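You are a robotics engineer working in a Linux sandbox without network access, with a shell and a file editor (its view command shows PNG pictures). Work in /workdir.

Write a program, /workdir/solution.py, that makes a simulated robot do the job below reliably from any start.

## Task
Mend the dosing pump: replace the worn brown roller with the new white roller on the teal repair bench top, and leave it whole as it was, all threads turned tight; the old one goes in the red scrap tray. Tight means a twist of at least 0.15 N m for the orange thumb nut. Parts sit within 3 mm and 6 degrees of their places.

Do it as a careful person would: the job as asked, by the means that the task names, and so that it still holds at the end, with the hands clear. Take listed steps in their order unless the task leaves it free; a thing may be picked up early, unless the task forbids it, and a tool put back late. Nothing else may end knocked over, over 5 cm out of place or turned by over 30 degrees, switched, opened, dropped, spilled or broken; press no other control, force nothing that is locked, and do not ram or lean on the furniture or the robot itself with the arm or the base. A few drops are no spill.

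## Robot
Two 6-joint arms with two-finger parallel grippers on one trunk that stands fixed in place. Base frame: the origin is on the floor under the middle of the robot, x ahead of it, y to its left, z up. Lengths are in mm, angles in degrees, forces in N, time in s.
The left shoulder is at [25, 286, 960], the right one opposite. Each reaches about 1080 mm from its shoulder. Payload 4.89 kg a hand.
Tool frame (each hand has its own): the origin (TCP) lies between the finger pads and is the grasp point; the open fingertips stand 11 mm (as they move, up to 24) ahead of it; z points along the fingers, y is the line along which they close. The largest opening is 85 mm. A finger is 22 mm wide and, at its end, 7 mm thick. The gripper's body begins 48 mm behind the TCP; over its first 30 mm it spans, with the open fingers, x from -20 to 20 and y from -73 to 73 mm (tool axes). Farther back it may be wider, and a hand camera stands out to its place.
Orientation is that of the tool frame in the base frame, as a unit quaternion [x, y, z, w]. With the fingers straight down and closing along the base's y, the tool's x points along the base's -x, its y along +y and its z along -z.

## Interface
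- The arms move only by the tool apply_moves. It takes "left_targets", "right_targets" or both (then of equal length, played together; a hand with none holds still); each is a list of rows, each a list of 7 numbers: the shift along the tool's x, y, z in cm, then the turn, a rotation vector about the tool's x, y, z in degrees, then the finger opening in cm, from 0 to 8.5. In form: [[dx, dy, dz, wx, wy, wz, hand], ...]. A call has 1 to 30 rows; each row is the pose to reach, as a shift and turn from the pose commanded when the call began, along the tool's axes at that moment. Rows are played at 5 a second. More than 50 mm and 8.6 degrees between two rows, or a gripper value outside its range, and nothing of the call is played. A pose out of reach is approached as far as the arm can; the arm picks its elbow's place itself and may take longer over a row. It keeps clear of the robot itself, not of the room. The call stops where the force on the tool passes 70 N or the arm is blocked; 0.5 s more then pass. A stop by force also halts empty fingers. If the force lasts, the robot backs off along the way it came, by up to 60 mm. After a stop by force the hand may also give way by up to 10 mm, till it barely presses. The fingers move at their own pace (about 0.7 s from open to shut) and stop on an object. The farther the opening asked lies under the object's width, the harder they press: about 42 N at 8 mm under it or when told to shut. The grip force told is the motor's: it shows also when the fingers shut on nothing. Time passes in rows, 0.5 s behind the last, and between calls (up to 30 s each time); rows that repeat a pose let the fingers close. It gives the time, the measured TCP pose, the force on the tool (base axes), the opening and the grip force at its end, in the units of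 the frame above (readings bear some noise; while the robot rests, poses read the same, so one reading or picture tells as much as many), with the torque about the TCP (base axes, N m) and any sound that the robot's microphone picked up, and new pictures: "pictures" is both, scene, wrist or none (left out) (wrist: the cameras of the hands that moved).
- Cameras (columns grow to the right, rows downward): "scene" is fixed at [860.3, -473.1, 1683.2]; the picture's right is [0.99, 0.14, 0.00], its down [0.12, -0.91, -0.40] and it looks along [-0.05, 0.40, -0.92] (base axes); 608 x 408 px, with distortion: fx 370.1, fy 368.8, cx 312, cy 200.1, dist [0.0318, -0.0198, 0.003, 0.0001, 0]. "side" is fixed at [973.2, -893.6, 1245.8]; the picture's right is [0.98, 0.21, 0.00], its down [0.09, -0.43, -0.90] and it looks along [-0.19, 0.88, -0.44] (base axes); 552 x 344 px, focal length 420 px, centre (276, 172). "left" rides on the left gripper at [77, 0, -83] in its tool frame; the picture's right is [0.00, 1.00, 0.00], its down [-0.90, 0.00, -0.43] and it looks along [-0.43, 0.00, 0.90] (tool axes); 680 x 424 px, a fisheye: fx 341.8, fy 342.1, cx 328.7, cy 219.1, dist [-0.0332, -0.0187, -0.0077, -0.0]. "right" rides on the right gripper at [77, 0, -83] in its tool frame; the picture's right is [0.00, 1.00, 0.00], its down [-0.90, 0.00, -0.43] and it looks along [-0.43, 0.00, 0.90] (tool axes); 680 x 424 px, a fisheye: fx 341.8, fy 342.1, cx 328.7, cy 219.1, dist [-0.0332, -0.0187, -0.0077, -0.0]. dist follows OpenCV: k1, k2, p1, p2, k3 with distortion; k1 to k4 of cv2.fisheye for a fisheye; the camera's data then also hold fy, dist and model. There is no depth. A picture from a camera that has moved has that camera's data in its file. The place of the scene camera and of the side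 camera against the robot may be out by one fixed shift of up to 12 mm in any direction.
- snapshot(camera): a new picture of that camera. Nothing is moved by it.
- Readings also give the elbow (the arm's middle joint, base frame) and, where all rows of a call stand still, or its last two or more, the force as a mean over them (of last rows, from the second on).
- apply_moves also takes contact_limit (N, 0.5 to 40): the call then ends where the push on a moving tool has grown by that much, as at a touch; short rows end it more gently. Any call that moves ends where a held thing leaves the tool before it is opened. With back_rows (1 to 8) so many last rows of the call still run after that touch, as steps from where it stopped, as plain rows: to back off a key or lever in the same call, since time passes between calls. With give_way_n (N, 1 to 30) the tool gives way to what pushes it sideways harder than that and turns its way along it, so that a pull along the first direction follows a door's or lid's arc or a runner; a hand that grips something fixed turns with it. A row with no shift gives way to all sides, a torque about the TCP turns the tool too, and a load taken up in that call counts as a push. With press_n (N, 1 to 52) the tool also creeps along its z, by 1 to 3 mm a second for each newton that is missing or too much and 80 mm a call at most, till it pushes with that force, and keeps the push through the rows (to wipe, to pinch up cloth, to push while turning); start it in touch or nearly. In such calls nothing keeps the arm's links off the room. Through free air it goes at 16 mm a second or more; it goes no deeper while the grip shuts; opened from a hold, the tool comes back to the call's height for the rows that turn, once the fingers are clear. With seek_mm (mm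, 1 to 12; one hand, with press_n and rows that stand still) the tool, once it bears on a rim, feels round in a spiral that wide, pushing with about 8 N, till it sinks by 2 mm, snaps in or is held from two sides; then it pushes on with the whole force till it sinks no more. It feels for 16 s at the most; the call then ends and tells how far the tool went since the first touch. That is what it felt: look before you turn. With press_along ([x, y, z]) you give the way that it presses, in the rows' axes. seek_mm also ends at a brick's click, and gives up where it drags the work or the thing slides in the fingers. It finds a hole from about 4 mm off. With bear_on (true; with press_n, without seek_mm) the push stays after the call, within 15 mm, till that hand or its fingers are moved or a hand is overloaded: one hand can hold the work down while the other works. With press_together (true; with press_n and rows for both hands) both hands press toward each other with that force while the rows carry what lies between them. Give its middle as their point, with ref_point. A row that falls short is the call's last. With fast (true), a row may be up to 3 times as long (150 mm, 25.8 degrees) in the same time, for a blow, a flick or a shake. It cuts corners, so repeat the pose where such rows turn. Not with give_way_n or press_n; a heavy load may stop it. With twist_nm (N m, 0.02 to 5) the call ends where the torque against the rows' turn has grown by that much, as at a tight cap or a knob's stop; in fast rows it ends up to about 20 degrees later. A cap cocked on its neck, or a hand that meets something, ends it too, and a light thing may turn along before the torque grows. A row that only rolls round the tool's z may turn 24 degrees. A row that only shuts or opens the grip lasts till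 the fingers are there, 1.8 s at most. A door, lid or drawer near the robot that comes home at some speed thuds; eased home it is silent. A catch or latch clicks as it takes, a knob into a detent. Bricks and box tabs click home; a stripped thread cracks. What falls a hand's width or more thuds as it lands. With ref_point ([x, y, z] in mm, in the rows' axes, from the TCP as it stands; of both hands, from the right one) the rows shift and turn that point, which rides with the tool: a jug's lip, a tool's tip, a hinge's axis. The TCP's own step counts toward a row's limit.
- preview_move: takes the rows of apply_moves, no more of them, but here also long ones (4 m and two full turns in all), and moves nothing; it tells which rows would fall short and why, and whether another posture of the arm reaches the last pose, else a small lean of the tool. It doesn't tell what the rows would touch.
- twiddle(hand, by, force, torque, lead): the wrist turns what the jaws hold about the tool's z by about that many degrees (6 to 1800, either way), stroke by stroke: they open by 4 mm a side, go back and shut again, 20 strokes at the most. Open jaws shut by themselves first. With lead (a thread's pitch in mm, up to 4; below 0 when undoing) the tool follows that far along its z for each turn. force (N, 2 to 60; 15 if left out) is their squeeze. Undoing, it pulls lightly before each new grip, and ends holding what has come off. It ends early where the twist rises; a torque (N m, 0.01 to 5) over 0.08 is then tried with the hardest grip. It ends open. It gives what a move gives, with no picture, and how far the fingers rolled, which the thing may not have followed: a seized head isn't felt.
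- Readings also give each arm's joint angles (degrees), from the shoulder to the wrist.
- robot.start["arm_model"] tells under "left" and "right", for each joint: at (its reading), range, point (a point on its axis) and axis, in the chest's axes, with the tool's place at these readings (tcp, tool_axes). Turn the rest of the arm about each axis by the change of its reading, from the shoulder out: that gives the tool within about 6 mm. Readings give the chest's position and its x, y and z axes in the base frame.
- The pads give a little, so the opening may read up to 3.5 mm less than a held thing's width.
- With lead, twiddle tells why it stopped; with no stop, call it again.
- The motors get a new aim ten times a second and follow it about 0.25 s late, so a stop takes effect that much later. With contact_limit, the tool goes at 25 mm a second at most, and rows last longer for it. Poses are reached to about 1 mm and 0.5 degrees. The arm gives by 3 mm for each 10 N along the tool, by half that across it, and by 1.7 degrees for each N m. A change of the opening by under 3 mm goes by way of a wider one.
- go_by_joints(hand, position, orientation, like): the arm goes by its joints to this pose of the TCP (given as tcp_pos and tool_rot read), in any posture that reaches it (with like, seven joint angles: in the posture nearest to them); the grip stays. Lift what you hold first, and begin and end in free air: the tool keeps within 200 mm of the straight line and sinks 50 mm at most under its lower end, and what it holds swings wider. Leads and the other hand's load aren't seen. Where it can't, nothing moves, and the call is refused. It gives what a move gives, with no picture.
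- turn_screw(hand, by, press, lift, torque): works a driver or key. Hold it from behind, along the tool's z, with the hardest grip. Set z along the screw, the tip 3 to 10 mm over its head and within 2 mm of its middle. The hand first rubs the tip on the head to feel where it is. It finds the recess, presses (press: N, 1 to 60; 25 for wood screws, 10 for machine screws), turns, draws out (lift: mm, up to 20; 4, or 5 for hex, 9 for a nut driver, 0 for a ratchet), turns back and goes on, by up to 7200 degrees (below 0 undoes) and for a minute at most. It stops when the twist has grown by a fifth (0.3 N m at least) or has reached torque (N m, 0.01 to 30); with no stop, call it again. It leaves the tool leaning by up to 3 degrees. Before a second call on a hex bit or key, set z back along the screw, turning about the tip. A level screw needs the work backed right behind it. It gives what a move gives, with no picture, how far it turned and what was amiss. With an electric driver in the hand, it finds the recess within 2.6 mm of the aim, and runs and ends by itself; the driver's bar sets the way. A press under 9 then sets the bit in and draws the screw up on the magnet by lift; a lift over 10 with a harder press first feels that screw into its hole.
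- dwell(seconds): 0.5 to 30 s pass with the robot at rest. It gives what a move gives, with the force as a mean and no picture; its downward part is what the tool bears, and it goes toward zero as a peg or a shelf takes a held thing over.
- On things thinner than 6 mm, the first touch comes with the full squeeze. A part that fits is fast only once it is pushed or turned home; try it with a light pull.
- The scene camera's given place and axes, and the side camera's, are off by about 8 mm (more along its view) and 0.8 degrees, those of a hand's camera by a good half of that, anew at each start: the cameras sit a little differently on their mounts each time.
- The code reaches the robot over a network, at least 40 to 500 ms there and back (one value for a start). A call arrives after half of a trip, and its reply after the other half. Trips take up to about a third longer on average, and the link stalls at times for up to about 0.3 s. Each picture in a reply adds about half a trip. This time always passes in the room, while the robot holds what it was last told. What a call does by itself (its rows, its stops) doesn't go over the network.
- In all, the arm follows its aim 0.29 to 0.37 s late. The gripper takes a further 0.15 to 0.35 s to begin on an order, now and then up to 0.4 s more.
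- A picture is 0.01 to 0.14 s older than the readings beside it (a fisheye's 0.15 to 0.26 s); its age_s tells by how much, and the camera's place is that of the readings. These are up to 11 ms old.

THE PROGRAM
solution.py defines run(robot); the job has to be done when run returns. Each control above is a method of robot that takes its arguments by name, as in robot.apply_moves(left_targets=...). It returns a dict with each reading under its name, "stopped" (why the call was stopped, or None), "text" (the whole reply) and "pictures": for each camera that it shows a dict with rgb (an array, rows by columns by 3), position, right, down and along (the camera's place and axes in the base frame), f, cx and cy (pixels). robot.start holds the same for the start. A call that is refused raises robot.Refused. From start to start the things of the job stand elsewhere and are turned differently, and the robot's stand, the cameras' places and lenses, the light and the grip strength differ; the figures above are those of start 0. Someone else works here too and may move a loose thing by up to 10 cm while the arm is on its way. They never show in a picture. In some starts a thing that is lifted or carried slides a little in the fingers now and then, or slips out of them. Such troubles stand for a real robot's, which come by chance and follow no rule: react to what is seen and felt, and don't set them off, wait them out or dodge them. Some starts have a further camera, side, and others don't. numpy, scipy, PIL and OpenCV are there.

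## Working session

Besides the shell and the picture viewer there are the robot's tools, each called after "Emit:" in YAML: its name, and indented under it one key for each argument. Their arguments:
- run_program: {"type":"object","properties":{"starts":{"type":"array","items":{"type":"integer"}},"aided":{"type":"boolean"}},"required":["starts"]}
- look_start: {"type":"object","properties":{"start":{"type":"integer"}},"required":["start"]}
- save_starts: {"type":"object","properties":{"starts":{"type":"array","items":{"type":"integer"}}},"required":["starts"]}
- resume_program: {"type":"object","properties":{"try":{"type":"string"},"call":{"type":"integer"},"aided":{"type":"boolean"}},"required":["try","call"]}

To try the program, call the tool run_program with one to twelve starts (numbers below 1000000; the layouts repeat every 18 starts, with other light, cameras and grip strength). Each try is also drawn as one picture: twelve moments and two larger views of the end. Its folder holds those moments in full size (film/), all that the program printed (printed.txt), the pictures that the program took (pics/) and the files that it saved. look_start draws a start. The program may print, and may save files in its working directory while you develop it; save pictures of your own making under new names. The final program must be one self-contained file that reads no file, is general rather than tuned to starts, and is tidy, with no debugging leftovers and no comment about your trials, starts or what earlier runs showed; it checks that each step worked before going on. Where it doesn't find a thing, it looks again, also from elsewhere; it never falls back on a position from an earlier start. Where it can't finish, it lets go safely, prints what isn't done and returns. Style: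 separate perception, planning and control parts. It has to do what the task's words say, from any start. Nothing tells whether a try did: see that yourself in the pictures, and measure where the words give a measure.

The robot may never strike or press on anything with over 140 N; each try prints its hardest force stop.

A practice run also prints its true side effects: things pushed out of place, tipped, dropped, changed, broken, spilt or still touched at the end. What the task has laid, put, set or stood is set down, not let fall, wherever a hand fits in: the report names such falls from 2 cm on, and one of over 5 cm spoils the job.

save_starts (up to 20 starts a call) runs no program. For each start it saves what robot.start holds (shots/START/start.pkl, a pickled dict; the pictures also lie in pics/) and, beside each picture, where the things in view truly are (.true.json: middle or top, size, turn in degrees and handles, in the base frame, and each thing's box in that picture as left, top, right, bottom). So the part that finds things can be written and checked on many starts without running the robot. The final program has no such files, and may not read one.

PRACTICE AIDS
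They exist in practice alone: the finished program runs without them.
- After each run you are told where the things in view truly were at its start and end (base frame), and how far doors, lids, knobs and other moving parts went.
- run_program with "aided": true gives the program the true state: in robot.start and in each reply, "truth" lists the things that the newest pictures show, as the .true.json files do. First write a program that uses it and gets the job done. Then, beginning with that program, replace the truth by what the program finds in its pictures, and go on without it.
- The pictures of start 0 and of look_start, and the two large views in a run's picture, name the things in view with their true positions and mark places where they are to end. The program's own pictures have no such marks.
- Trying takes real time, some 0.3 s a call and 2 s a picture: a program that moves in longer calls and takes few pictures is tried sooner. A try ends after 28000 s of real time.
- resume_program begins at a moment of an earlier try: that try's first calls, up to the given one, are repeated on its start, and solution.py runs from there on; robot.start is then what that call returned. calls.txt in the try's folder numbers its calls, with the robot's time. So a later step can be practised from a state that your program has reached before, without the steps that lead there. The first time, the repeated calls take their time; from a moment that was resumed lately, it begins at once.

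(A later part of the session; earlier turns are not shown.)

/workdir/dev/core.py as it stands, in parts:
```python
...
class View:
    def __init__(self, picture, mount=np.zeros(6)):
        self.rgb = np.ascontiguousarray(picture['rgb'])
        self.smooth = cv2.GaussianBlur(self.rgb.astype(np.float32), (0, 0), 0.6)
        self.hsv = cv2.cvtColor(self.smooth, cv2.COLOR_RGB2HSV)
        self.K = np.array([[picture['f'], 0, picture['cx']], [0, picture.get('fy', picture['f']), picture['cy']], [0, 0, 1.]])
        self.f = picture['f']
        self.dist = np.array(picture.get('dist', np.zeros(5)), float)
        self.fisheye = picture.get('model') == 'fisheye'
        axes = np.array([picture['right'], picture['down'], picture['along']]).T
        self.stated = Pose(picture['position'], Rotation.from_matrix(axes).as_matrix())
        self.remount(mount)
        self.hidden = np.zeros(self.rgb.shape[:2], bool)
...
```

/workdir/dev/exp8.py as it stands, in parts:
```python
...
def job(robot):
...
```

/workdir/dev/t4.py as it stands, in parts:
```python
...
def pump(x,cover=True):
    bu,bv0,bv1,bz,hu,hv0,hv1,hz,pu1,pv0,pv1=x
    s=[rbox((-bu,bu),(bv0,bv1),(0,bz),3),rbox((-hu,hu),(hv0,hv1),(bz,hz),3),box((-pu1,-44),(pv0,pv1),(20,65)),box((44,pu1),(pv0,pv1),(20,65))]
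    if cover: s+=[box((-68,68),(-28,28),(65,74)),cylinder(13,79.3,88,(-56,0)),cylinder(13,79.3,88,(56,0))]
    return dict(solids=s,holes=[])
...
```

View /workdir/dev/m1.png

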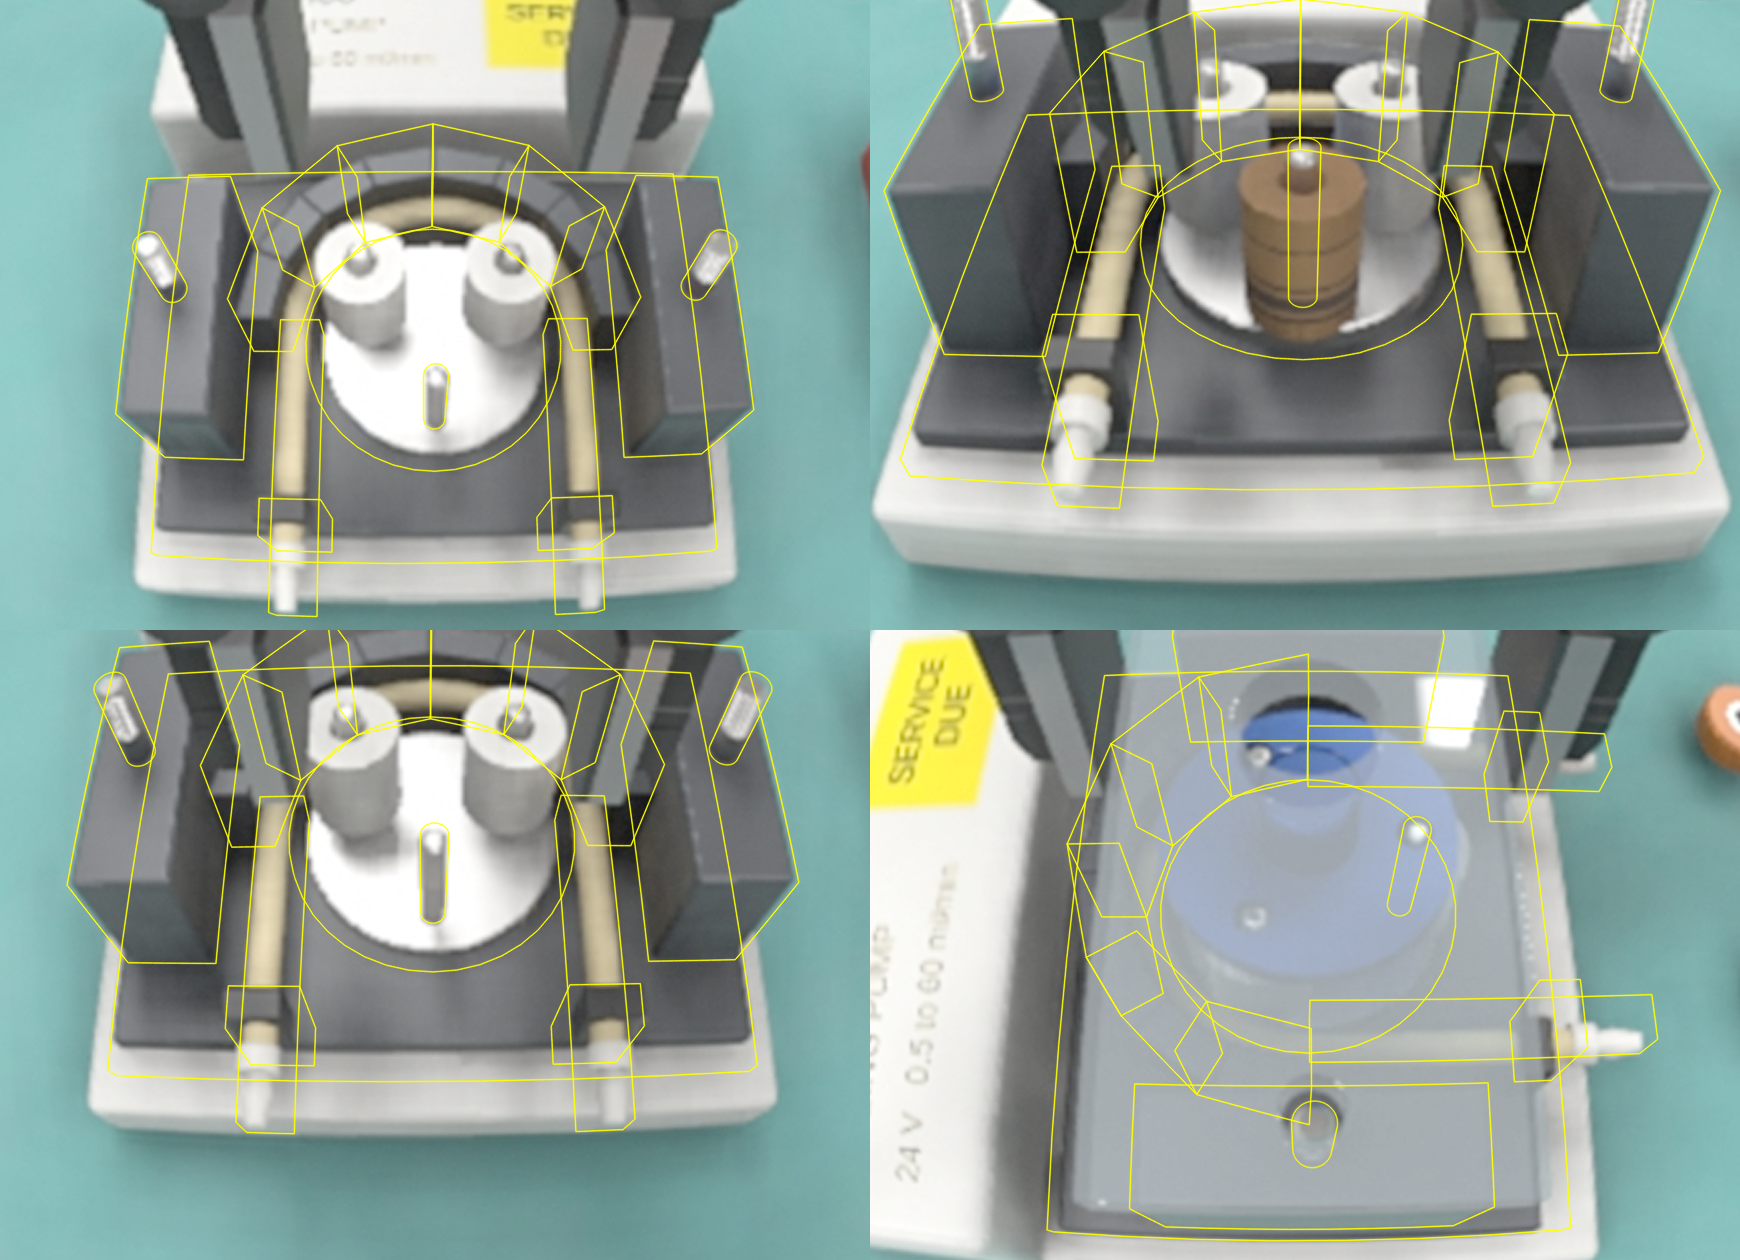

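```bash
cd /workdir/dev; cat > src/1_shapes.py <<'E'
"""Mends the dosing pump: opens it, swaps the worn roller for the new one, closes it and tightens the nuts.

The right hand does the work and its camera does the measuring. The file has five parts: shapes, perception,
planning, control and the job. Lengths are in mm, angles in degrees, forces in N and torques in N m.
"""
import itertools
from dataclasses import dataclass
from functools import cached_property, lru_cache

import cv2
import numpy as np
from scipy import ndimage
from scipy.spatial.transform import Rotation

# ======================================================================================================================
# Shapes: poses, and the build of the things and of the hand
# ======================================================================================================================

X, Y, Z = np.eye(3)


def length(v):
    return np.linalg.norm(v, axis=-1)


def unit(v):
    return v / np.maximum(length(v), 1e-9)[..., None]


def wrapped(angle, period=360):
    return (angle + period / 2) % period - period / 2


def bearing(v):
    return np.degrees(np.arctan2(v[1], v[0]))


def angle_between(a, b):
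    return np.degrees(np.arccos(np.clip(unit(a) @ unit(b), -1, 1)))


def turned(axis, angle=1.0):
    return cv2.Rodrigues(np.radians(angle) * np.asarray(axis, float))[0]


def rotation_vector(R):
    return Rotation.from_matrix(R).as_rotvec(degrees=True)


def swing(a, b):
    """The shortest rotation that takes direction a to direction b."""
    return turned(unit(np.cross(a, b)), angle_between(a, b))


def pointing_down(heading, lean=0.0):
    """Tool axes with the fingers down and the camera facing the heading; lean tips the fingers that way."""
    return turned(Z, heading) @ turned(Y, 180 - lean)


class Pose:
    """A position p and axes R."""

    def __init__(self, p=(0, 0, 0), R=np.eye(3)):
        self.p, self.R = np.array(p, float), np.array(R, float)

    def __mul__(self, other):
        return Pose(self.apply(other.p), self.R @ other.R)

    def inverse(self):
        return Pose(-self.R.T @ self.p, self.R.T)

    def apply(self, points):
        return np.asarray(points) @ self.R.T + self.p

    def raised(self, height):
        return Pose(self.p + height * Z, self.R)

    def nudged(self, twist):
        """Shifted by twist[:3] and turned on the spot by the rotation vector twist[3:]."""
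        return Pose(self.p + twist[:3], turned(twist[3:]) @ self.R)

    def toward(self, other, share):
        return self.nudged(share * np.r_[other.p - self.p, rotation_vector(other.R @ self.R.T)])

    @property
    def axis(self):
        return self.R[:, 2]

    @property
    def yaw(self):
        return bearing(self.R[:, 0])

    @property
    def tilt(self):
        return angle_between(self.axis, Z)


def cylinder(radius, low, high, at=(0, 0), corners=40):
    around = np.arange(corners) * 2 * np.pi / corners
    rim = np.c_[np.cos(around), np.sin(around)] * radius + at
    return np.vstack([np.c_[rim, np.full(corners, z)] for z in {low, high}])


def block(x, y, z, step=np.inf):
    """A box as its corners or, with a step, as a grid of points."""
    sides = [np.unique(np.linspace(a, b, 2 + int(abs(b - a) / step))) for a, b in (x, y, z)]
    return np.array(list(itertools.product(*sides)))


def rounded_block(x, y, z, radius):
    ball = unit(np.array([d for d in itertools.product((0, 0.5, 1), repeat=3) if max(d) == 1]))
    corners = block(x, y, z)
    outward = np.sign(corners - corners.mean(0))
    return (corners[:, None] + radius * outward[:, None] * (ball - 1)).reshape(-1, 3)


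def both_sides(solid, axis=0):
    return [solid, solid * (1 - 2 * np.eye(3)[axis])]


@dataclass(frozen=True, eq=False)
class Shape:
    """A thing as a union of convex solids, in a frame at the middle of its foot."""
    colour: str
    solids: list            # what shows in its outline
    holes: list = ()        # rims of the openings that show from above
    unseen: list = ()       # further solids that take up room
    symmetry: int = 0       # the turn about z that brings it onto itself; 0 if it is round
    reversible: bool = False
    width: float = 0        # between the fingers
    band: tuple = (0, 0)    # the heights between which the fingers hold it
    depth: float = 0        # how far the fingertips like to pass the middle of that band
    entry: float = 0        # how far above its seat it meets its pins

    @cached_property
    def bulk(self):
        return [*self.solids, *self.unseen]

    @cached_property
    def points(self):
        return np.vstack(self.bulk)

    @cached_property
    def middle(self):
        return (self.points.min(0) + self.points.max(0)) / 2

    @cached_property
    def radius(self):
        return length(self.points - self.middle).max()


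# The pump's frame lies on the bench under the rotor, x along the row of studs and y toward the motor housing.
STUD_X, PIN_RADIUS, PIN_ANGLES = 56, 18.9, (-90, 30, 150)
PINS = [turned(Z, angle) @ X * PIN_RADIUS for angle in PIN_ANGLES]
ROLLER_SEAT, DISC_SEAT, COVER_SEAT, NUT_SEAT = 33, 59, 65, 74
NUT_TOP, THREAD_PITCH, THREAD_LENGTH = 14, 1.0, 6.0
LABEL = np.array([38.7, 84.3, 51.4])

NUT = Shape('orange', [cylinder(13, 5.3, NUT_TOP), cylinder(7, 0, 6)], holes=[cylinder(6, 15, 15)],
            width=26, band=(5.3, NUT_TOP), depth=6, entry=12)
COVER = Shape('pale', [block((-68, 68), (-28, 28), (0, 9), step=12)], symmetry=180, reversible=True,
              width=56, band=(0, 9), depth=2.5, entry=21)
DISC = Shape('blue', [cylinder(27, 5, 6), cylinder(8, 6, 20)], unseen=[cylinder(27, 0, 6)],
             holes=[cylinder(2.85, 6, 6, pin[:2], corners=16) for pin in PINS], symmetry=120,
             width=17, band=(7, 19), depth=4.5, entry=6)
WHITE_ROLLER, BROWN_ROLLER = (Shape(colour, [cylinder(9.85, 0, 26.2)], reversible=True,
                                    width=19.5, band=(0, 26), depth=3, entry=32) for colour in ('pale', 'brown'))
TRAY = Shape('red', [rounded_block((-65, 65), (-50, 50), (0, 26), 3)], symmetry=180)
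TRAY_FLOOR = 4
TRAY_BULK = [block((-65, 65), (-50, 50), (0, TRAY_FLOOR)), *both_sides(block((61, 65), (-50, 50), (0, 26))),
             *both_sides(block((-65, 65), (46, 50), (0, 26)), axis=1)]
PUMP = Shape('not teal',
             [rounded_block((-75.4, 75.4), (-60.5, 112.5), (2.5, 22), 4),
              rounded_block((-75.4, 75.4), (56.3, 112.5), (10, 51), 3.8),
              *both_sides(rounded_block((46, 66), (-28, 28), (20, COVER_SEAT), 1.7))],
             unseen=[block((-68, 68), (-47, 56), (0, 28)), cylinder(28, 0, ROLLER_SEAT),
                     *both_sides(block((27.5, 35), (-68, 0), (0, 49))), *both_sides(block((26, 37), (-50, -41), (0, 51))),
                     *[np.vstack([block((28, 45), (0, 0), (0, 54)) @ turned(Z, a).T for a in (first, first + 20)])
                       for first in range(0, 180, 20)],
                     *both_sides(cylinder(3, 0, 86, (STUD_X, 0), corners=12))])
PIN_SOLIDS = [cylinder(2.5, 0, COVER_SEAT, pin[:2], corners=12) for pin in PINS]

FULL_OPENING = 85
PAD_HALF_WIDTH, PAD_LENGTH, PAD_THICKNESS = 11, 38, 7
CAMERA_ON_HAND = Pose((77, 0, -83), np.array([Y, (-0.9025, 0, -0.4307), (-0.4307, 0, 0.9025)]).T)


def fingertip(opening):
    """How far the fingertips stand ahead of the TCP."""
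    return float(np.interp(opening, (20, 26, 40, 56, 70, 85), (24, 23.7, 22.6, 19.9, 16.5, 11.3)))


@lru_cache(maxsize=None)
def finger_solids(opening):
    """The pads, the backs of the fingers and their links, in the tool frame."""
    tip, face = fingertip(opening), opening / 2
    root, back = tip - PAD_LENGTH, face + PAD_THICKNESS
    pad = block((-PAD_HALF_WIDTH, PAD_HALF_WIDTH), (face, back), (root, tip), step=4.5)
    spine = np.vstack([block((-7, 7), (back, back + 3), (tip - 5, tip - 5), step=5),
                       block((-8, 8), (back, back + 9), (root, root), step=5)])
    links = np.vstack([block((-17, 17), (face + 2, face + 34), (root - 2, root - 2), step=9),
                       block((-20, 20), (12, 73), (-80, -80), step=15)])
    return [side for solid in (pad, spine, links) for side in both_sides(solid, axis=1)]


HAND_BODY = np.vstack([block((-20, 20), (-73, 73), (-48, -48), step=14), block((55, 100), (-22, 22), (-110, -65), step=20),
                       *[cylinder(radius, z, z, corners=18) for radius, z in ((48, -80), (50, -130), (58, -185), (60, -240))]])


@dataclass(eq=False)
class Thing:
    name: str
    shape: Shape
    pose: Pose = None       # None while it is in the hand or its place isn't known
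    seat: Pose = None       # its place in the pump's frame
    mounted: bool = False   # it sits on the pump and moves with it
    last_seen: np.ndarray = None


E
cat > src/2_perception.py <<'E'
# ======================================================================================================================
# Perception: outlines of known shapes, laid on the colour edges in the pictures
# ======================================================================================================================

# Lowest and highest hue, least saturation and least brightness of the strong colours.
HUES = {'orange': (11, 42, 0.45, 35), 'brown': (12, 40, 0.35, 15), 'blue': (205, 250, 0.5, 25),
        'red': (-20, 11, 0.5, 40), 'yellow': (46, 72, 0.45, 90), 'teal': (150, 198, 0.28, 25)}
# The mix of red, green and blue that falls most clearly at the edge of each colour.
CONTRAST = {'orange': (1, 0, -1), 'brown': (0, 1, -1), 'blue': (0, -1, 1), 'red': (1, -1, 0),
            'pale': (1, -0.4, -0.3), 'not teal': (1, -0.5, -0.4)}
# The ways in which a pose may be off, each as large as its likely error: on a level support, and in free space.
LEVEL_MOVES = np.array([[5, 0, 0, 0, 0, 0], [0, 5, 0, 0, 0, 0], [0, 0, 0, 0, 0, 8.]])
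FREE_MOVES = np.diag([5, 5, 5, 20, 20, 20.])
MOUNT_ERROR = np.array([4, 4, 4, 0.5, 0.5, 0.5])
GOOD_MATCH = 0.75


class View:
    """A picture with its camera. For a hand camera, mount corrects its place and opening tells where the fingers are."""

    def __init__(self, picture, mount=np.zeros(6), opening=None):
        self.rgb = cv2.GaussianBlur(np.asarray(picture['rgb'], np.float32), (0, 0), 0.6)
        self.f = picture['f']
        self.K = np.array([[self.f, 0, picture['cx']], [0, picture.get('fy', self.f), picture['cy']], [0, 0, 1]], float)
        self.fisheye = picture.get('model') == 'fisheye'
        self.dist = np.array(picture.get('dist', np.zeros(5)), float)
        axes = np.array([picture['right'], picture['down'], picture['along']]).T
        self.stated = Pose(picture['position'], Rotation.from_matrix(axes).as_matrix())
        self.tool = self.stated * CAMERA_ON_HAND.inverse()
        self.remount(mount)
        self.visible = np.ones(self.rgb.shape[:2], bool)
        if opening is not None:
            self.visible = ~self.silhouette([self.tool.apply(solid) for solid in finger_solids(round(opening))])
        self._masks, self._edges = {}, {}

    def remount(self, mount):
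        self.pose = self.stated * Pose().nudged(mount)

    def pixels(self, points):
        q = self.pose.inverse().apply(np.atleast_2d(points))
        aside = np.maximum(length(q[:, :2]), 1e-9)
        off_axis = np.minimum(np.arctan2(aside, q[:, 2]), 1.3 if self.fisheye else 0.9)
        if self.fisheye:
            radius = off_axis * np.polyval([*self.dist[3::-1], 1], off_axis ** 2)
            flat = q[:, :2] * (radius / aside)[:, None]
        else:
            k1, k2, p1, p2, k3 = self.dist
            x, y = (q[:, :2] * (np.tan(off_axis) / aside)[:, None]).T
            r2 = x * x + y * y
            gain = np.polyval([k3, k2, k1, 1], r2)
            flat = np.c_[x * gain + 2 * p1 * x * y + p2 * (r2 + 2 * x * x), y * gain + p1 * (r2 + 2 * y * y) + 2 * p2 * x * y]
        return flat * np.diag(self.K)[:2] + self.K[:2, 2]

    def rays(self, pixels):
        """Lines of sight through the pixels, in the camera's axes."""
        pixels = np.array(pixels, float).reshape(-1, 1, 2)
        if not len(pixels):
            return np.zeros((0, 3))
        undistort = cv2.fisheye.undistortPoints if self.fisheye else cv2.undistortPoints
        flat = undistort(pixels, self.K, self.dist)[:, 0]
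        return unit(np.c_[flat, np.ones(len(flat))])

    def sight(self, pixel):
        """The line of sight through one pixel, in the base's axes."""
        return self.pose.R @ self.rays(pixel)[0]

    def at_height(self, pixel, z):
        sight = self.sight(pixel)
        return self.pose.p + sight * (z - self.pose.p[2]) / min(sight[2], -0.05)

    def scale(self, point):
        """Pixels to a millimetre at that point."""
        return self.f / length(point - self.pose.p)

    def shows(self, mask, points):
        """For each point, whether it falls on the mask."""
        column, row = np.round(self.pixels(points)).astype(int).T
        inside = (column >= 0) & (column < mask.shape[1]) & (row >= 0) & (row < mask.shape[0])
        return inside & mask[np.where(inside, row, 0), np.where(inside, column, 0)]

    def silhouette(self, solids):
        canvas = np.zeros(self.rgb.shape[:2], np.uint8)
        for solid in solids:
            cv2.fillConvexPoly(canvas, cv2.convexHull(np.round(self.pixels(solid)).astype(np.int32)), 1)
        return canvas > 0

    def mask(self, colour):
        if colour not in self._masks:
            self._masks[colour] = self._classify(colour) & self.visible
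        return self._masks[colour]

    def _classify(self, colour):
        hue, saturation, value = cv2.split(cv2.cvtColor(self.rgb, cv2.COLOR_RGB2HSV))

        def within(low, high, least_saturation, least_value):
            return ((hue - low) % 360 <= high - low) & (saturation >= least_saturation) & (value >= least_value)

        if colour not in ('teal', 'not teal', 'pale'):
            return within(*HUES[colour])
        teal = within(*HUES['teal'])
        washed_out = saturation < (np.percentile(saturation[teal], 65) if teal.any() else 0.42) - 0.1
        if colour == 'pale':
            return washed_out & (value > 55)
        teal &= ~washed_out
        return teal if colour == 'teal' else ~teal

    def edges(self, colour):
        """Rays through the border of that colour, each set to a fraction of a pixel."""
        if colour not in self._edges:
            self._edges[colour] = self.rays(self._border(ndimage.binary_opening(self.mask(colour)), CONTRAST[colour]))
        return self._edges[colour]

    def _border(self, region, contrast):
        rows, columns = (index[:30000] for index in np.nonzero(region & ~ndimage.binary_erosion(region, border_value=1)))
        if not len(rows):
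            return []
        soft = cv2.GaussianBlur(region.astype(np.float32), (0, 0), 1.5)
        outward = -unit(np.c_[cv2.Sobel(soft, -1, 1, 0)[rows, columns], cv2.Sobel(soft, -1, 0, 1)[rows, columns]])
        steps = np.arange(-5, 4.6, 0.5)
        across = (np.c_[columns, rows][:, None] + steps[:, None] * outward[:, None]).astype(np.float32)

        def sampled(image):
            return cv2.remap(image.astype(np.float32), across, None, cv2.INTER_LINEAR, borderMode=cv2.BORDER_REPLICATE)

        fall = np.maximum(-np.diff(sampled(self.rgb @ contrast)), 0)
        steepest = 3 + fall[:, 3:-3].argmax(1)
        fall *= np.abs(np.arange(fall.shape[1]) - steepest[:, None]) <= 3
        offset = fall @ (steps[1:] - 0.25) / np.maximum(fall.sum(1), 1e-6)
        sound = (fall.sum(1) > 5) & (sampled(self.visible)[:, 8:-2].min(1) > 0.5)
        return (np.c_[columns, rows] + offset[:, None] * outward)[sound]

    def blobs(self, mask):
        """The middle pixel and the area of each patch of the mask."""
        _, _, stats, middles = cv2.connectedComponentsWithStats(ndimage.binary_opening(mask).astype(np.uint8))
        return [(middle, area) for middle, area in zip(middles[1:], stats[1:, cv2.CC_STAT_AREA]) if area >= 8]


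def outline_distance(shape, pose, view, rays):
    """How many pixels each ray passes outside the shape's outline; below 0 inside it."""
    seen = view.pose.inverse() * pose
    ahead = unit(seen.apply(shape.middle))
    aside = unit(np.cross(Y, ahead))
    axes = np.array([aside, np.cross(ahead, aside), ahead]).T

    def flattened(points):
        points = points @ axes
        return view.f * points[:, :2] / np.maximum(points[:, 2], 0.05 * length(points))[:, None]

    def outside(solid):
        corners = flattened(seen.apply(solid))
        corners = corners[cv2.convexHull(corners.astype(np.float32), returnPoints=False)[:, 0]]
        normals = unit((np.roll(corners, -1, 0) - corners)[:, ::-1] * (1, -1))
        return (spots @ normals.T - (corners * normals).sum(1)).max(1)

    spots = flattened(rays)
    distance = np.min([outside(solid) for solid in shape.solids], axis=0)
    if seen.axis @ ahead < -0.2:
        distance = np.max([distance, *(-outside(rim) for rim in shape.holes)], axis=0)
    return distance


def edges_near(shape, pose, view, gate, most=300):
    """The edge rays of the shape's colour within so many pixels of its outline."""
    rays = view.edges(shape.colour)
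    middle = view.pose.inverse().apply(pose.apply(shape.middle))
    cone = np.arcsin(min(shape.radius / length(middle), 1)) + gate / view.f
    rays = rays[rays @ unit(middle) > np.cos(cone)]
    rays = rays[np.abs(outline_distance(shape, pose, view, rays)) < gate]
    return rays[::1 + len(rays) // most]


def robust_solve(residuals, start, softness, rounds=7):
    """Gauss-Newton that gives little weight to outliers. The unknowns are scaled to about 1 and drawn lightly to 0."""
    x, identity = np.array(start, float), np.eye(len(start))
    for _ in range(rounds):
        r = residuals(x)
        slopes = np.array([(residuals(x + 1e-3 * e) - r) / 1e-3 for e in identity])
        weighted = slopes / (1 + (r / softness) ** 2)
        step = np.linalg.solve(weighted @ slopes.T + 2 * identity, -(weighted @ r + 2 * x))
        x += step
        if length(step) < 0.004:
            break
    return x


def fit(shape, pose, views, moves=LEVEL_MOVES, gates=(12, 3)):
    """The pose, reached by the given moves, that lays the shape's outline best on the edges in the views."""
    x = np.zeros(len(moves))
    for gate in gates:
        edges = [(view, edges_near(shape, pose.nudged(x @ moves), view, gate)) for view in views]
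        x = robust_solve(lambda x: np.concatenate([outline_distance(shape, pose.nudged(x @ moves), view, rays)
                                                   for view, rays in edges]), x, gate / 4)
    return pose.nudged(x @ moves)


def match(shape, pose, view):
    """The share of the outline's inside that has the shape's colour, less that share in a strip around it."""
    corners = view.pixels(pose.apply(shape.points))
    low, high = corners.min(0).astype(int) - 8, corners.max(0).astype(int) + 8
    step = 1 + int(np.prod(high - low) ** 0.5 / 70)
    pixels = np.mgrid[low[0]:high[0]:step, low[1]:high[1]:step].reshape(2, -1).T
    in_picture = ((pixels >= 0) & (pixels < view.visible.shape[::-1])).all(1)
    pixels = pixels[in_picture]
    pixels = pixels[view.visible[pixels[:, 1], pixels[:, 0]]]
    distance = outline_distance(shape, pose, view, view.rays(pixels))
    coloured = view.mask(shape.colour)[pixels[:, 1], pixels[:, 0]]
    inside, around = coloured[distance < -1], coloured[(distance > 1.5) & (distance < 6)]
    if in_picture.mean() < 0.5 or len(inside) < 15 or len(around) < 10:
        return 0.0
    return inside.mean() - around.mean()


def support(shape, pose, views):
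    """A count of the edge points on the outline, to choose between rival poses of one shape."""
    return sum(np.exp(-outline_distance(shape, pose, view, edges_near(shape, pose, view, 3, most=9999)) ** 2).sum()
               for view in views)


def best_fit(shape, guesses, views, moves=LEVEL_MOVES, gates=(30, 10, 3)):
    return max((fit(shape, guess, views, moves, gates) for guess in guesses), key=lambda pose: support(shape, pose, views))


def assembly(parts):
    """The pump's shape together with the parts mounted on it."""
    return Shape(PUMP.colour, PUMP.solids + [part.seat.apply(solid) for part in parts for solid in part.shape.solids])


def spot_pump(view):
    """The rough pose of the whole pump from its nuts, knob and label, or None. The nuts' spacing gives the distance."""
    oranges, best, least = view.blobs(view.mask('orange')), None, 15
    for (left, left_area), (right, right_area) in itertools.permutations(sorted(oranges, key=lambda b: -b[1])[:20], 2):
        a, b = (view.at_height(pixel, view.pose.p[2] - 1) - view.pose.p for pixel in (left, right))
        middle = view.pose.p + (a + b) / 2 * 2 * STUD_X / length(a - b)
        nut_area = np.pi * (13 * view.scale(middle)) ** 2
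        if not all(0.35 < area / nut_area < 1.7 for area in (left_area, right_area)):
            continue
        pose = Pose(middle - (NUT_SEAT + 10) * Z, turned(Z, bearing(b - a)))
        miss = sum(min((length(pixel - view.pixels(pose.apply(point))[0]) for pixel, _ in view.blobs(view.mask(colour))),
                       default=np.inf) for colour, point in (('yellow', LABEL), ('blue', (DISC_SEAT + 15) * Z)))
        if miss / view.scale(middle) / 2 < least:
            best, least = pose, miss / view.scale(middle) / 2
    return best


def calibrate(views, pump, whole):
    """The hand camera's mount and the pump's pose, solved together from views taken with the hand turned and leaned."""
    def unpack(x):
        for view in views:
            view.remount(x[:6] * MOUNT_ERROR)
        pose = pump.nudged(np.r_[x[6:9] * 15, 0, 0, x[9] * 3])
        return [(NUT, pose * Pose((side * STUD_X, 0, NUT_SEAT))) for side in (-1, 1)] + [(whole, pose)]

    def residuals(x):
        placed = unpack(x)
        return np.concatenate([outline_distance(*placed[i], view, rays) for view, i, rays in edges])

    x = np.zeros(10)
    for gate, count in ((45, 2), (12, 2), (5, 3), (2.5, 3)):
        edges = [(view, i, edges_near(shape, pose, view, gate, most=200))
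                 for i, (shape, pose) in enumerate(unpack(x)[:count]) for view in views]
        x = robust_solve(residuals, x, gate / 4)
    return x[:6] * MOUNT_ERROR, unpack(x)[-1][1], np.median(np.abs(residuals(x)))


def sightings(shape, view, level, known):
    """Pixels of the patches that have the shape's colour and about its size, outside the known solids."""
    area = np.prod(np.ptp(shape.points, axis=0)[:2])
    found = view.blobs(view.mask(shape.colour) & ~ndimage.binary_dilation(view.silhouette(known), iterations=2))
    return [pixel for pixel, size in found if 0.2 < size / area / view.scale(view.at_height(pixel, level + 10)) ** 2 < 3.5]


def crossing(views, pixels):
    """The point nearest to the lines of sight through the pixels, and by how much they miss it."""
    across = [np.eye(3) - np.outer(view.sight(pixel), view.sight(pixel)) for view, pixel in zip(views, pixels)]
    point = np.linalg.lstsq(sum(across), sum(a @ view.pose.p for a, view in zip(across, views)), rcond=None)[0]
    return point, max(length(a @ (point - view.pose.p)) for a, view in zip(across, views))


def any_pose(shape, middle, views):
    """The pose of a part that may stand, lie or lean, from two or more views."""
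    attitudes = [turned(Z, spin) for spin in range(0, shape.symmetry or 1, 30)]
    if shape is not COVER:
        tilt = 40 if shape is DISC else 90
        attitudes += [turned(Z, spin) @ turned(Y, tilt) for spin in range(0, 180 if shape.reversible else 360, 45)]
    if not shape.reversible:
        attitudes.append(turned(Y, 180))
    pose = best_fit(shape, [Pose(middle - R @ shape.middle, R) for R in attitudes], views, FREE_MOVES)
    if shape is DISC:
        pose = best_fit(shape, [pose * Pose(R=turned(Z, spin)) for spin in range(0, 120, 20)], views, FREE_MOVES, (8, 3))
    return flipped(shape, pose) if shape.reversible and pose.tilt > 90 else pose


def flipped(shape, pose):
    return pose * Pose(2 * shape.middle, turned(Y, 180))


def in_hand(shape, held, view):
    """Where a held part shows in the tool frame. It can slide between the pads, and pitch or spin there."""
    x, y, z = view.tool.R.T
    pose = view.tool * held
    moves = np.array([[*x, 0, 0, 0], [*2 * z, 0, 0, 0], [*0.3 * y, 0, 0, 0], [0, 0, 0, *2 * y], [0, 0, 0, *2 * pose.axis]])
    pose = fit(shape, pose, [view], moves, gates=(16, 6, 3))
    return view.tool.inverse() * pose, match(shape, pose, view)


def brown_share(view, pose):
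    """How much of the top of a roller at that pose shows brown."""
    return view.shows(view.mask('brown'), pose.apply(cylinder(6.5, 26, 26, corners=24))).mean()


E
cat > src/3_planning.py <<'E'
# ======================================================================================================================
# Planning: what stands where, what the arm reaches, and poses and paths that keep the hand clear
# ======================================================================================================================

LEANS = (0, 22, 12, 30, -15, -30, -45, -60)
LOWEST_LEAN, HIGHEST_LEAN = -66, 31
WRIST_RANGE = 168
CARRY_HEIGHT, TRAVEL_MARGIN = 36, 12


class Kinematics:
    """The arm in closed form: a pan joint, two links in one plane and a wrist of three joints."""

    def __init__(self, start, side):
        chest = Pose(start['chest position'], np.array(start['chest axes']).T)
        model = start['arm_model'][side]
        point, axis, tcp = chest.apply(model['point']), np.array(model['axis']) @ chest.R.T, chest.apply(model['tcp'])
        self.shoulder = point[0]
        self.span = sum(length(np.cross(point[b] - point[a], axis[1])) for a, b in ((1, 3), (3, 4)))
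        self.offset = (point[5] - point[0]) @ axis[1]
        self.wrist_link, self.hand_link = (abs((tcp - point[5]) @ axis[joint]) for joint in (5, 6))

    def outward(self, point):
        return bearing(point - self.shoulder)

    def _wrist(self, p, fingers):
        """The first wrist joint in the arm's plane, and the way from it to the tool's axis."""
        centre = p - self.hand_link * fingers
        pan = self.outward(centre) - np.degrees(np.arcsin(self.offset / max(length((centre - self.shoulder)[:2]), 200)))
        normal = turned(Z, pan) @ Y
        link = unit(np.cross(fingers, normal))
        return centre - self.offset * normal - self.wrist_link * link, link

    def roll(self, tool):
        """The angle of the last joint."""
        return bearing(self._wrist(tool.p, tool.axis)[1] @ tool.R * (-1, 1, 1))

    def with_roll(self, p, fingers, roll):
        link = self._wrist(p, fingers)[1]
        return Pose(p, np.array([-link, np.cross(link, fingers), fingers]).T @ turned(Z, roll))

    def reaches(self, tool, level):
        wrist = self._wrist(tool.p, tool.axis)[0]
        return (300 < length(wrist - self.shoulder) < self.span - 7 and wrist[2] > level + 135
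                and abs(self.roll(tool)) <= WRIST_RANGE + 3)


class Bench:
    """The bench top around the pump: its level, and which ground has been seen to be bare."""
    SIZE, CELL = 1300, 4

    def __init__(self, pump):
        self.level = pump.p[2]
        self.corner = pump.p[:2] - self.SIZE / 2
        count = self.SIZE // self.CELL
        self.cells = self.corner + (np.indices((count, count))[::-1].reshape(2, -1).T + 0.5) * self.CELL
        self.bare = np.zeros((count, count), bool)

    def add_view(self, view):
        points = np.c_[self.cells, np.full(len(self.cells), self.level)]
        steep = unit(points - view.pose.p)[:, 2] < -0.35
        self.bare |= (steep & view.shows(ndimage.binary_erosion(view.mask('teal')), points)).reshape(self.bare.shape)

    def footprint(self, solid):
        return cv2.convexHull(np.round(solid[:, :2] - self.corner).astype(np.int32))

    def account_for(self, thing):
        """The ground under a known thing, and the little that it hides, holds nothing else."""
        canvas = np.zeros(self.bare.shape, np.uint8)
        cv2.fillConvexPoly(canvas, self.footprint(thing.pose.apply(thing.shape.points)) // self.CELL, 1)
        self.bare |= ndimage.binary_dilation(canvas, iterations=4)

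    def strange_heights(self):
        """Ground that never showed bare may hold something that rises steeply from its edge."""
        bare = ndimage.binary_closing(self.bare, iterations=2)
        top = np.full(bare.shape, 120, np.float32)
        if bare.any():
            cv2.fillConvexPoly(top, cv2.convexHull(cv2.findNonZero(bare.astype(np.uint8))), 270)
        heights = np.minimum(2.5 * self.CELL * ndimage.distance_transform_edt(~bare), top).astype(np.float32)
        return self.level + cv2.resize(heights, (self.SIZE, self.SIZE), interpolation=cv2.INTER_NEAREST)


class Relief:
    """The height of whatever stands on the bench, millimetre by millimetre."""

    def __init__(self, bench, solids):
        self.level, self.corner = bench.level, bench.corner
        known = np.zeros((bench.SIZE, bench.SIZE), np.float32)
        for solid in sorted(solids, key=lambda solid: solid[:, 2].max()):
            cv2.fillConvexPoly(known, bench.footprint(solid), float(solid[:, 2].max()))
        self._maps = {0: np.maximum(known, bench.strange_heights())}

    def height(self, points, spread=0):
        """The greatest height within the spread of each point."""
        if spread not in self._maps:
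            self._maps[spread] = cv2.dilate(self._maps[0], cv2.getStructuringElement(cv2.MORPH_ELLIPSE, (2 * spread + 1,) * 2))
        column, row = np.clip(np.round(np.atleast_2d(points)[:, :2] - self.corner), 0, Bench.SIZE - 1).astype(int).T
        return self._maps[spread][row, column]

    def gap(self, points, spread):
        return (points[:, 2] - self.height(points, spread)).min()

    def has_room(self, tool, openings):
        """Whether the hand fits at that pose, and so anywhere straight above it, at each of the openings."""
        return (all(self.gap(tool.apply(np.vstack(finger_solids(round(opening)))), 1) >= 1 for opening in openings)
                and self.gap(tool.apply(HAND_BODY), 8) >= 6)

    def rise_to_travel(self, tool, opening, load):
        points = tool.apply(np.vstack([HAND_BODY, *finger_solids(round(opening)), *load]))
        return max(0, TRAVEL_MARGIN - self.gap(points, 12), self.level + CARRY_HEIGHT - points[:, 2].min())


class Planner:
    """Plans for the scene as it stands. A grip is given as "held", the part's pose in the tool frame."""

    def __init__(self, kinematics, relief, pump):
        self.kinematics, self.relief, self.pump = kinematics, relief, pump

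    def headings(self, favourite=None, step=15):
        favourite = self.pump.yaw + 90 if favourite is None else favourite
        return [favourite + turn for turn in sorted(range(step - 180, 181, step), key=abs)]

    def can_work_at(self, tool, openings, rise=30):
        return (self.relief.has_room(tool, openings)
                and all(self.kinematics.reaches(tool.raised(height), self.relief.level) for height in (0, rise)))

    def path(self, start, goal, opening, load=()):
        """Poses that lead up, across just clear of everything, and down to the goal, within the wrist's range."""
        rolls = [self.kinematics.roll(pose) for pose in (start, goal)]
        steps = max(length((goal.p - start.p)[:2]) / 20, (abs(rolls[1] - rolls[0]) + angle_between(start.axis, goal.axis)) / 7)
        poses = [self.kinematics.with_roll(start.p + share * (goal.p - start.p), unit(start.axis + share * (goal.axis - start.axis)),
                                           rolls[0] + share * (rolls[1] - rolls[0]))
                 for share in np.linspace(0, 1, 2 + int(steps))]
        if steps < 0.3:
            return [goal]
        rises = ndimage.maximum_filter1d([self.relief.rise_to_travel(pose, opening, load) for pose in poses], 3)
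        return [pose.raised(rise) for pose, rise in zip(poses, rises)] + [goal]

    def viewpoints(self, point, distance, opening):
        """Up to two poses from which the camera sees the point from clearly different sides."""
        found = []
        for lean, heading in itertools.product((0, 20, 30), self.headings()):
            R = pointing_down(heading, lean)
            tool = Pose(point - distance * R[:, 2], R)
            tool = tool.raised(self.relief.rise_to_travel(tool, opening, ()))
            sight = unit(point - (tool * CAMERA_ON_HAND).p)
            if (tool.p[2] < point[2] + distance + 70 and self.kinematics.reaches(tool, self.relief.level)
                    and all(angle_between(sight, other) > 28 for _, other in found)):
                found.append((tool, sight))
            if len(found) == 2:
                break
        return [tool for tool, _ in found]

    def grasp(self, part, next_places):
        """A tool pose and opening to take the part so that next_places(held) has an answer, or None."""
        shape, tip = part.shape, fingertip(part.shape.width)
        for lean, spare in itertools.product(LEANS, (16, 9)):
            tried = 0
            for deeper, aside in itertools.product((0, -2, 3, -4, -6), (0, 4, -4, 8, -8, 11, -11)):
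                for R in self._attitudes(part, lean):
                    grip_point = part.pose.apply(np.mean(shape.band) * Z)
                    tool = Pose(grip_point - R @ (aside, 0, tip - shape.depth - deeper), R)
                    held = tool.inverse() * part.pose
                    if self._holds_well(shape, held) and self.can_work_at(tool, (shape.width + spare, shape.width), shape.entry + 10):
                        if next_places(held) is not None:
                            return tool, shape.width + spare
                        tried += 1
                        if part.pose.tilt < 5:
                            break
                if tried >= (3 if part.pose.tilt < 5 else 70):
                    break
        return None

    def _attitudes(self, part, lean):
        """Tool axes whose fingers close across the part."""
        shape, pose = part.shape, part.pose
        if shape is COVER:
            across = [pose.R[:, 1], -pose.R[:, 1]]
        elif 5 <= pose.tilt <= 175:
            across = [side * unit(np.cross(pose.axis, Z)) for side in (1, -1)]
        else:
            hole_in_view = [pose.yaw + angle + 180 for angle in PIN_ANGLES] if shape is DISC else []
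            return [pointing_down(heading, lean) for heading in hole_in_view + self.headings()]
        attitudes = [pointing_down(bearing(line) - 90, lean) for line in across]
        return sorted((swing(R[:, 1], line) @ R for R, line in zip(attitudes, across)),
                      key=lambda R: abs(self.kinematics.roll(Pose(pose.p, R))))

    @staticmethod
    def _holds_well(shape, held):
        """Whether enough of the part's band lies between the pads."""
        x, _, z = held.apply(np.outer(np.linspace(*shape.band, 20), Z)).T
        share = np.mean((np.abs(x) < PAD_HALF_WIDTH - 0.5) & (z < fingertip(shape.width) - 0.5))
        return share * np.ptp(shape.band) >= min(0.6 * np.ptp(shape.band), 9)

    def on_seat(self, part, held):
        """The tool pose that has the held part on its seat in the pump, or None."""
        shape, seat = part.shape, self.pump * part.seat
        if shape is NUT and (angle_between(held.axis, -Z) > 2.5 or length(held.apply(NUT_TOP * Z)[:2]) > 1.5):
            return None
        inward = bearing(self.pump.p - seat.p) if shape is WHITE_ROLLER else None
        tools = [seat * Pose(R=turned(Z, spin)) * held.inverse() for spin in range(0, 360, shape.symmetry or 360)]
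        if shape.symmetry:
            tools.sort(key=lambda tool: abs(self.kinematics.roll(tool)))
        else:
            spins = [heading - bearing(tools[0].R[:, 1]) + 90 for heading in self.headings(inward)]
            tools = [seat * Pose(R=turned(Z, spin)) * held.inverse() for spin in spins]
        return next((tool for tool in tools if tool.axis[2] < -0.85
                     and self.can_work_at(tool, (shape.width + 8, shape.width), shape.entry + 15)), None)

    def on_bench(self, part, held, wish):
        """A tool pose that stands the held part on bare bench near the wish, or lays an upturned one on its side."""
        shape = part.shape
        upright = np.degrees(np.arctan2(-held.axis[0], -held.axis[2]))
        leans = [upright, wrapped(upright + 180)] if shape.reversible else [upright]
        if abs(wrapped(upright + 17)) > 130 - 90 * (part.pose is None or part.pose.tilt > 100):
            leans += [wrapped(upright + 90), wrapped(upright - 90)]
        lean = next((lean for lean in leans if LOWEST_LEAN <= lean <= HIGHEST_LEAN), None)
        if lean is None or not self._stands_clear(shape, held, lean):
            return None
        around = block((-200, 200), (-200, 200), (0, 0), step=15)
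        spots = wish + around[np.argsort(length(around))]
        spots = spots[self.relief.height(spots, 20 + int(shape.radius if shape is not COVER else 28)) < self.relief.level + 1]
        headings = self.headings(self.pump.yaw, 90) if shape is COVER else self.headings(step=30)
        for spot, heading in itertools.product(spots[:150], headings):
            tool = self._standing(shape, held, pointing_down(heading, lean), spot, self.relief.level)
            if (self.relief.height((tool * held).apply(shape.points), 20).max() < self.relief.level + 1
                    and self.can_work_at(tool, (shape.width + 16, shape.width), 60)):
                return tool
        return None

    def in_tray(self, part, held, tray):
        """A tool pose that sets the held part on the tray's floor, upright if the arm reaches that."""
        shape = part.shape
        upright = wrapped(np.degrees(np.arctan2(-held.axis[0], -held.axis[2])), 180)
        inside = block((-36, 36), (-22, 22), (0, 0), step=12)
        spots = tray.apply(inside[np.argsort(length(inside))])
        headings = self.headings(self.kinematics.outward(tray.p), step=30)
        for lean in [upright] + ([] if part.pose else sorted(LEANS, key=lambda lean: abs(lean - upright))):
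            if LOWEST_LEAN <= lean <= HIGHEST_LEAN and self._stands_clear(shape, held, lean):
                for spot, heading in itertools.product(spots, headings):
                    tool = self._standing(shape, held, pointing_down(heading, lean), spot, tray.p[2] + TRAY_FLOOR)
                    if self.can_work_at(tool, (shape.width + 12,), 45):
                        return tool
        return None

    @staticmethod
    def _standing(shape, held, R, spot, level):
        """The tool pose with axes R that has the part's middle over the spot and its lowest point on the level."""
        placed = Pose(R=R) * held
        return Pose([*(spot - placed.apply(shape.middle))[:2], level - placed.apply(shape.points)[:, 2].min()], R)

    def _stands_clear(self, shape, held, lean):
        """Whether the part meets the ground before the fingers do."""
        tool = self._standing(shape, held, pointing_down(0, lean), np.zeros(3), 0)
        return tool.apply(np.vstack(finger_solids(round(shape.width))))[:, 2].min() >= 1


E
```

```text
(no output)
```

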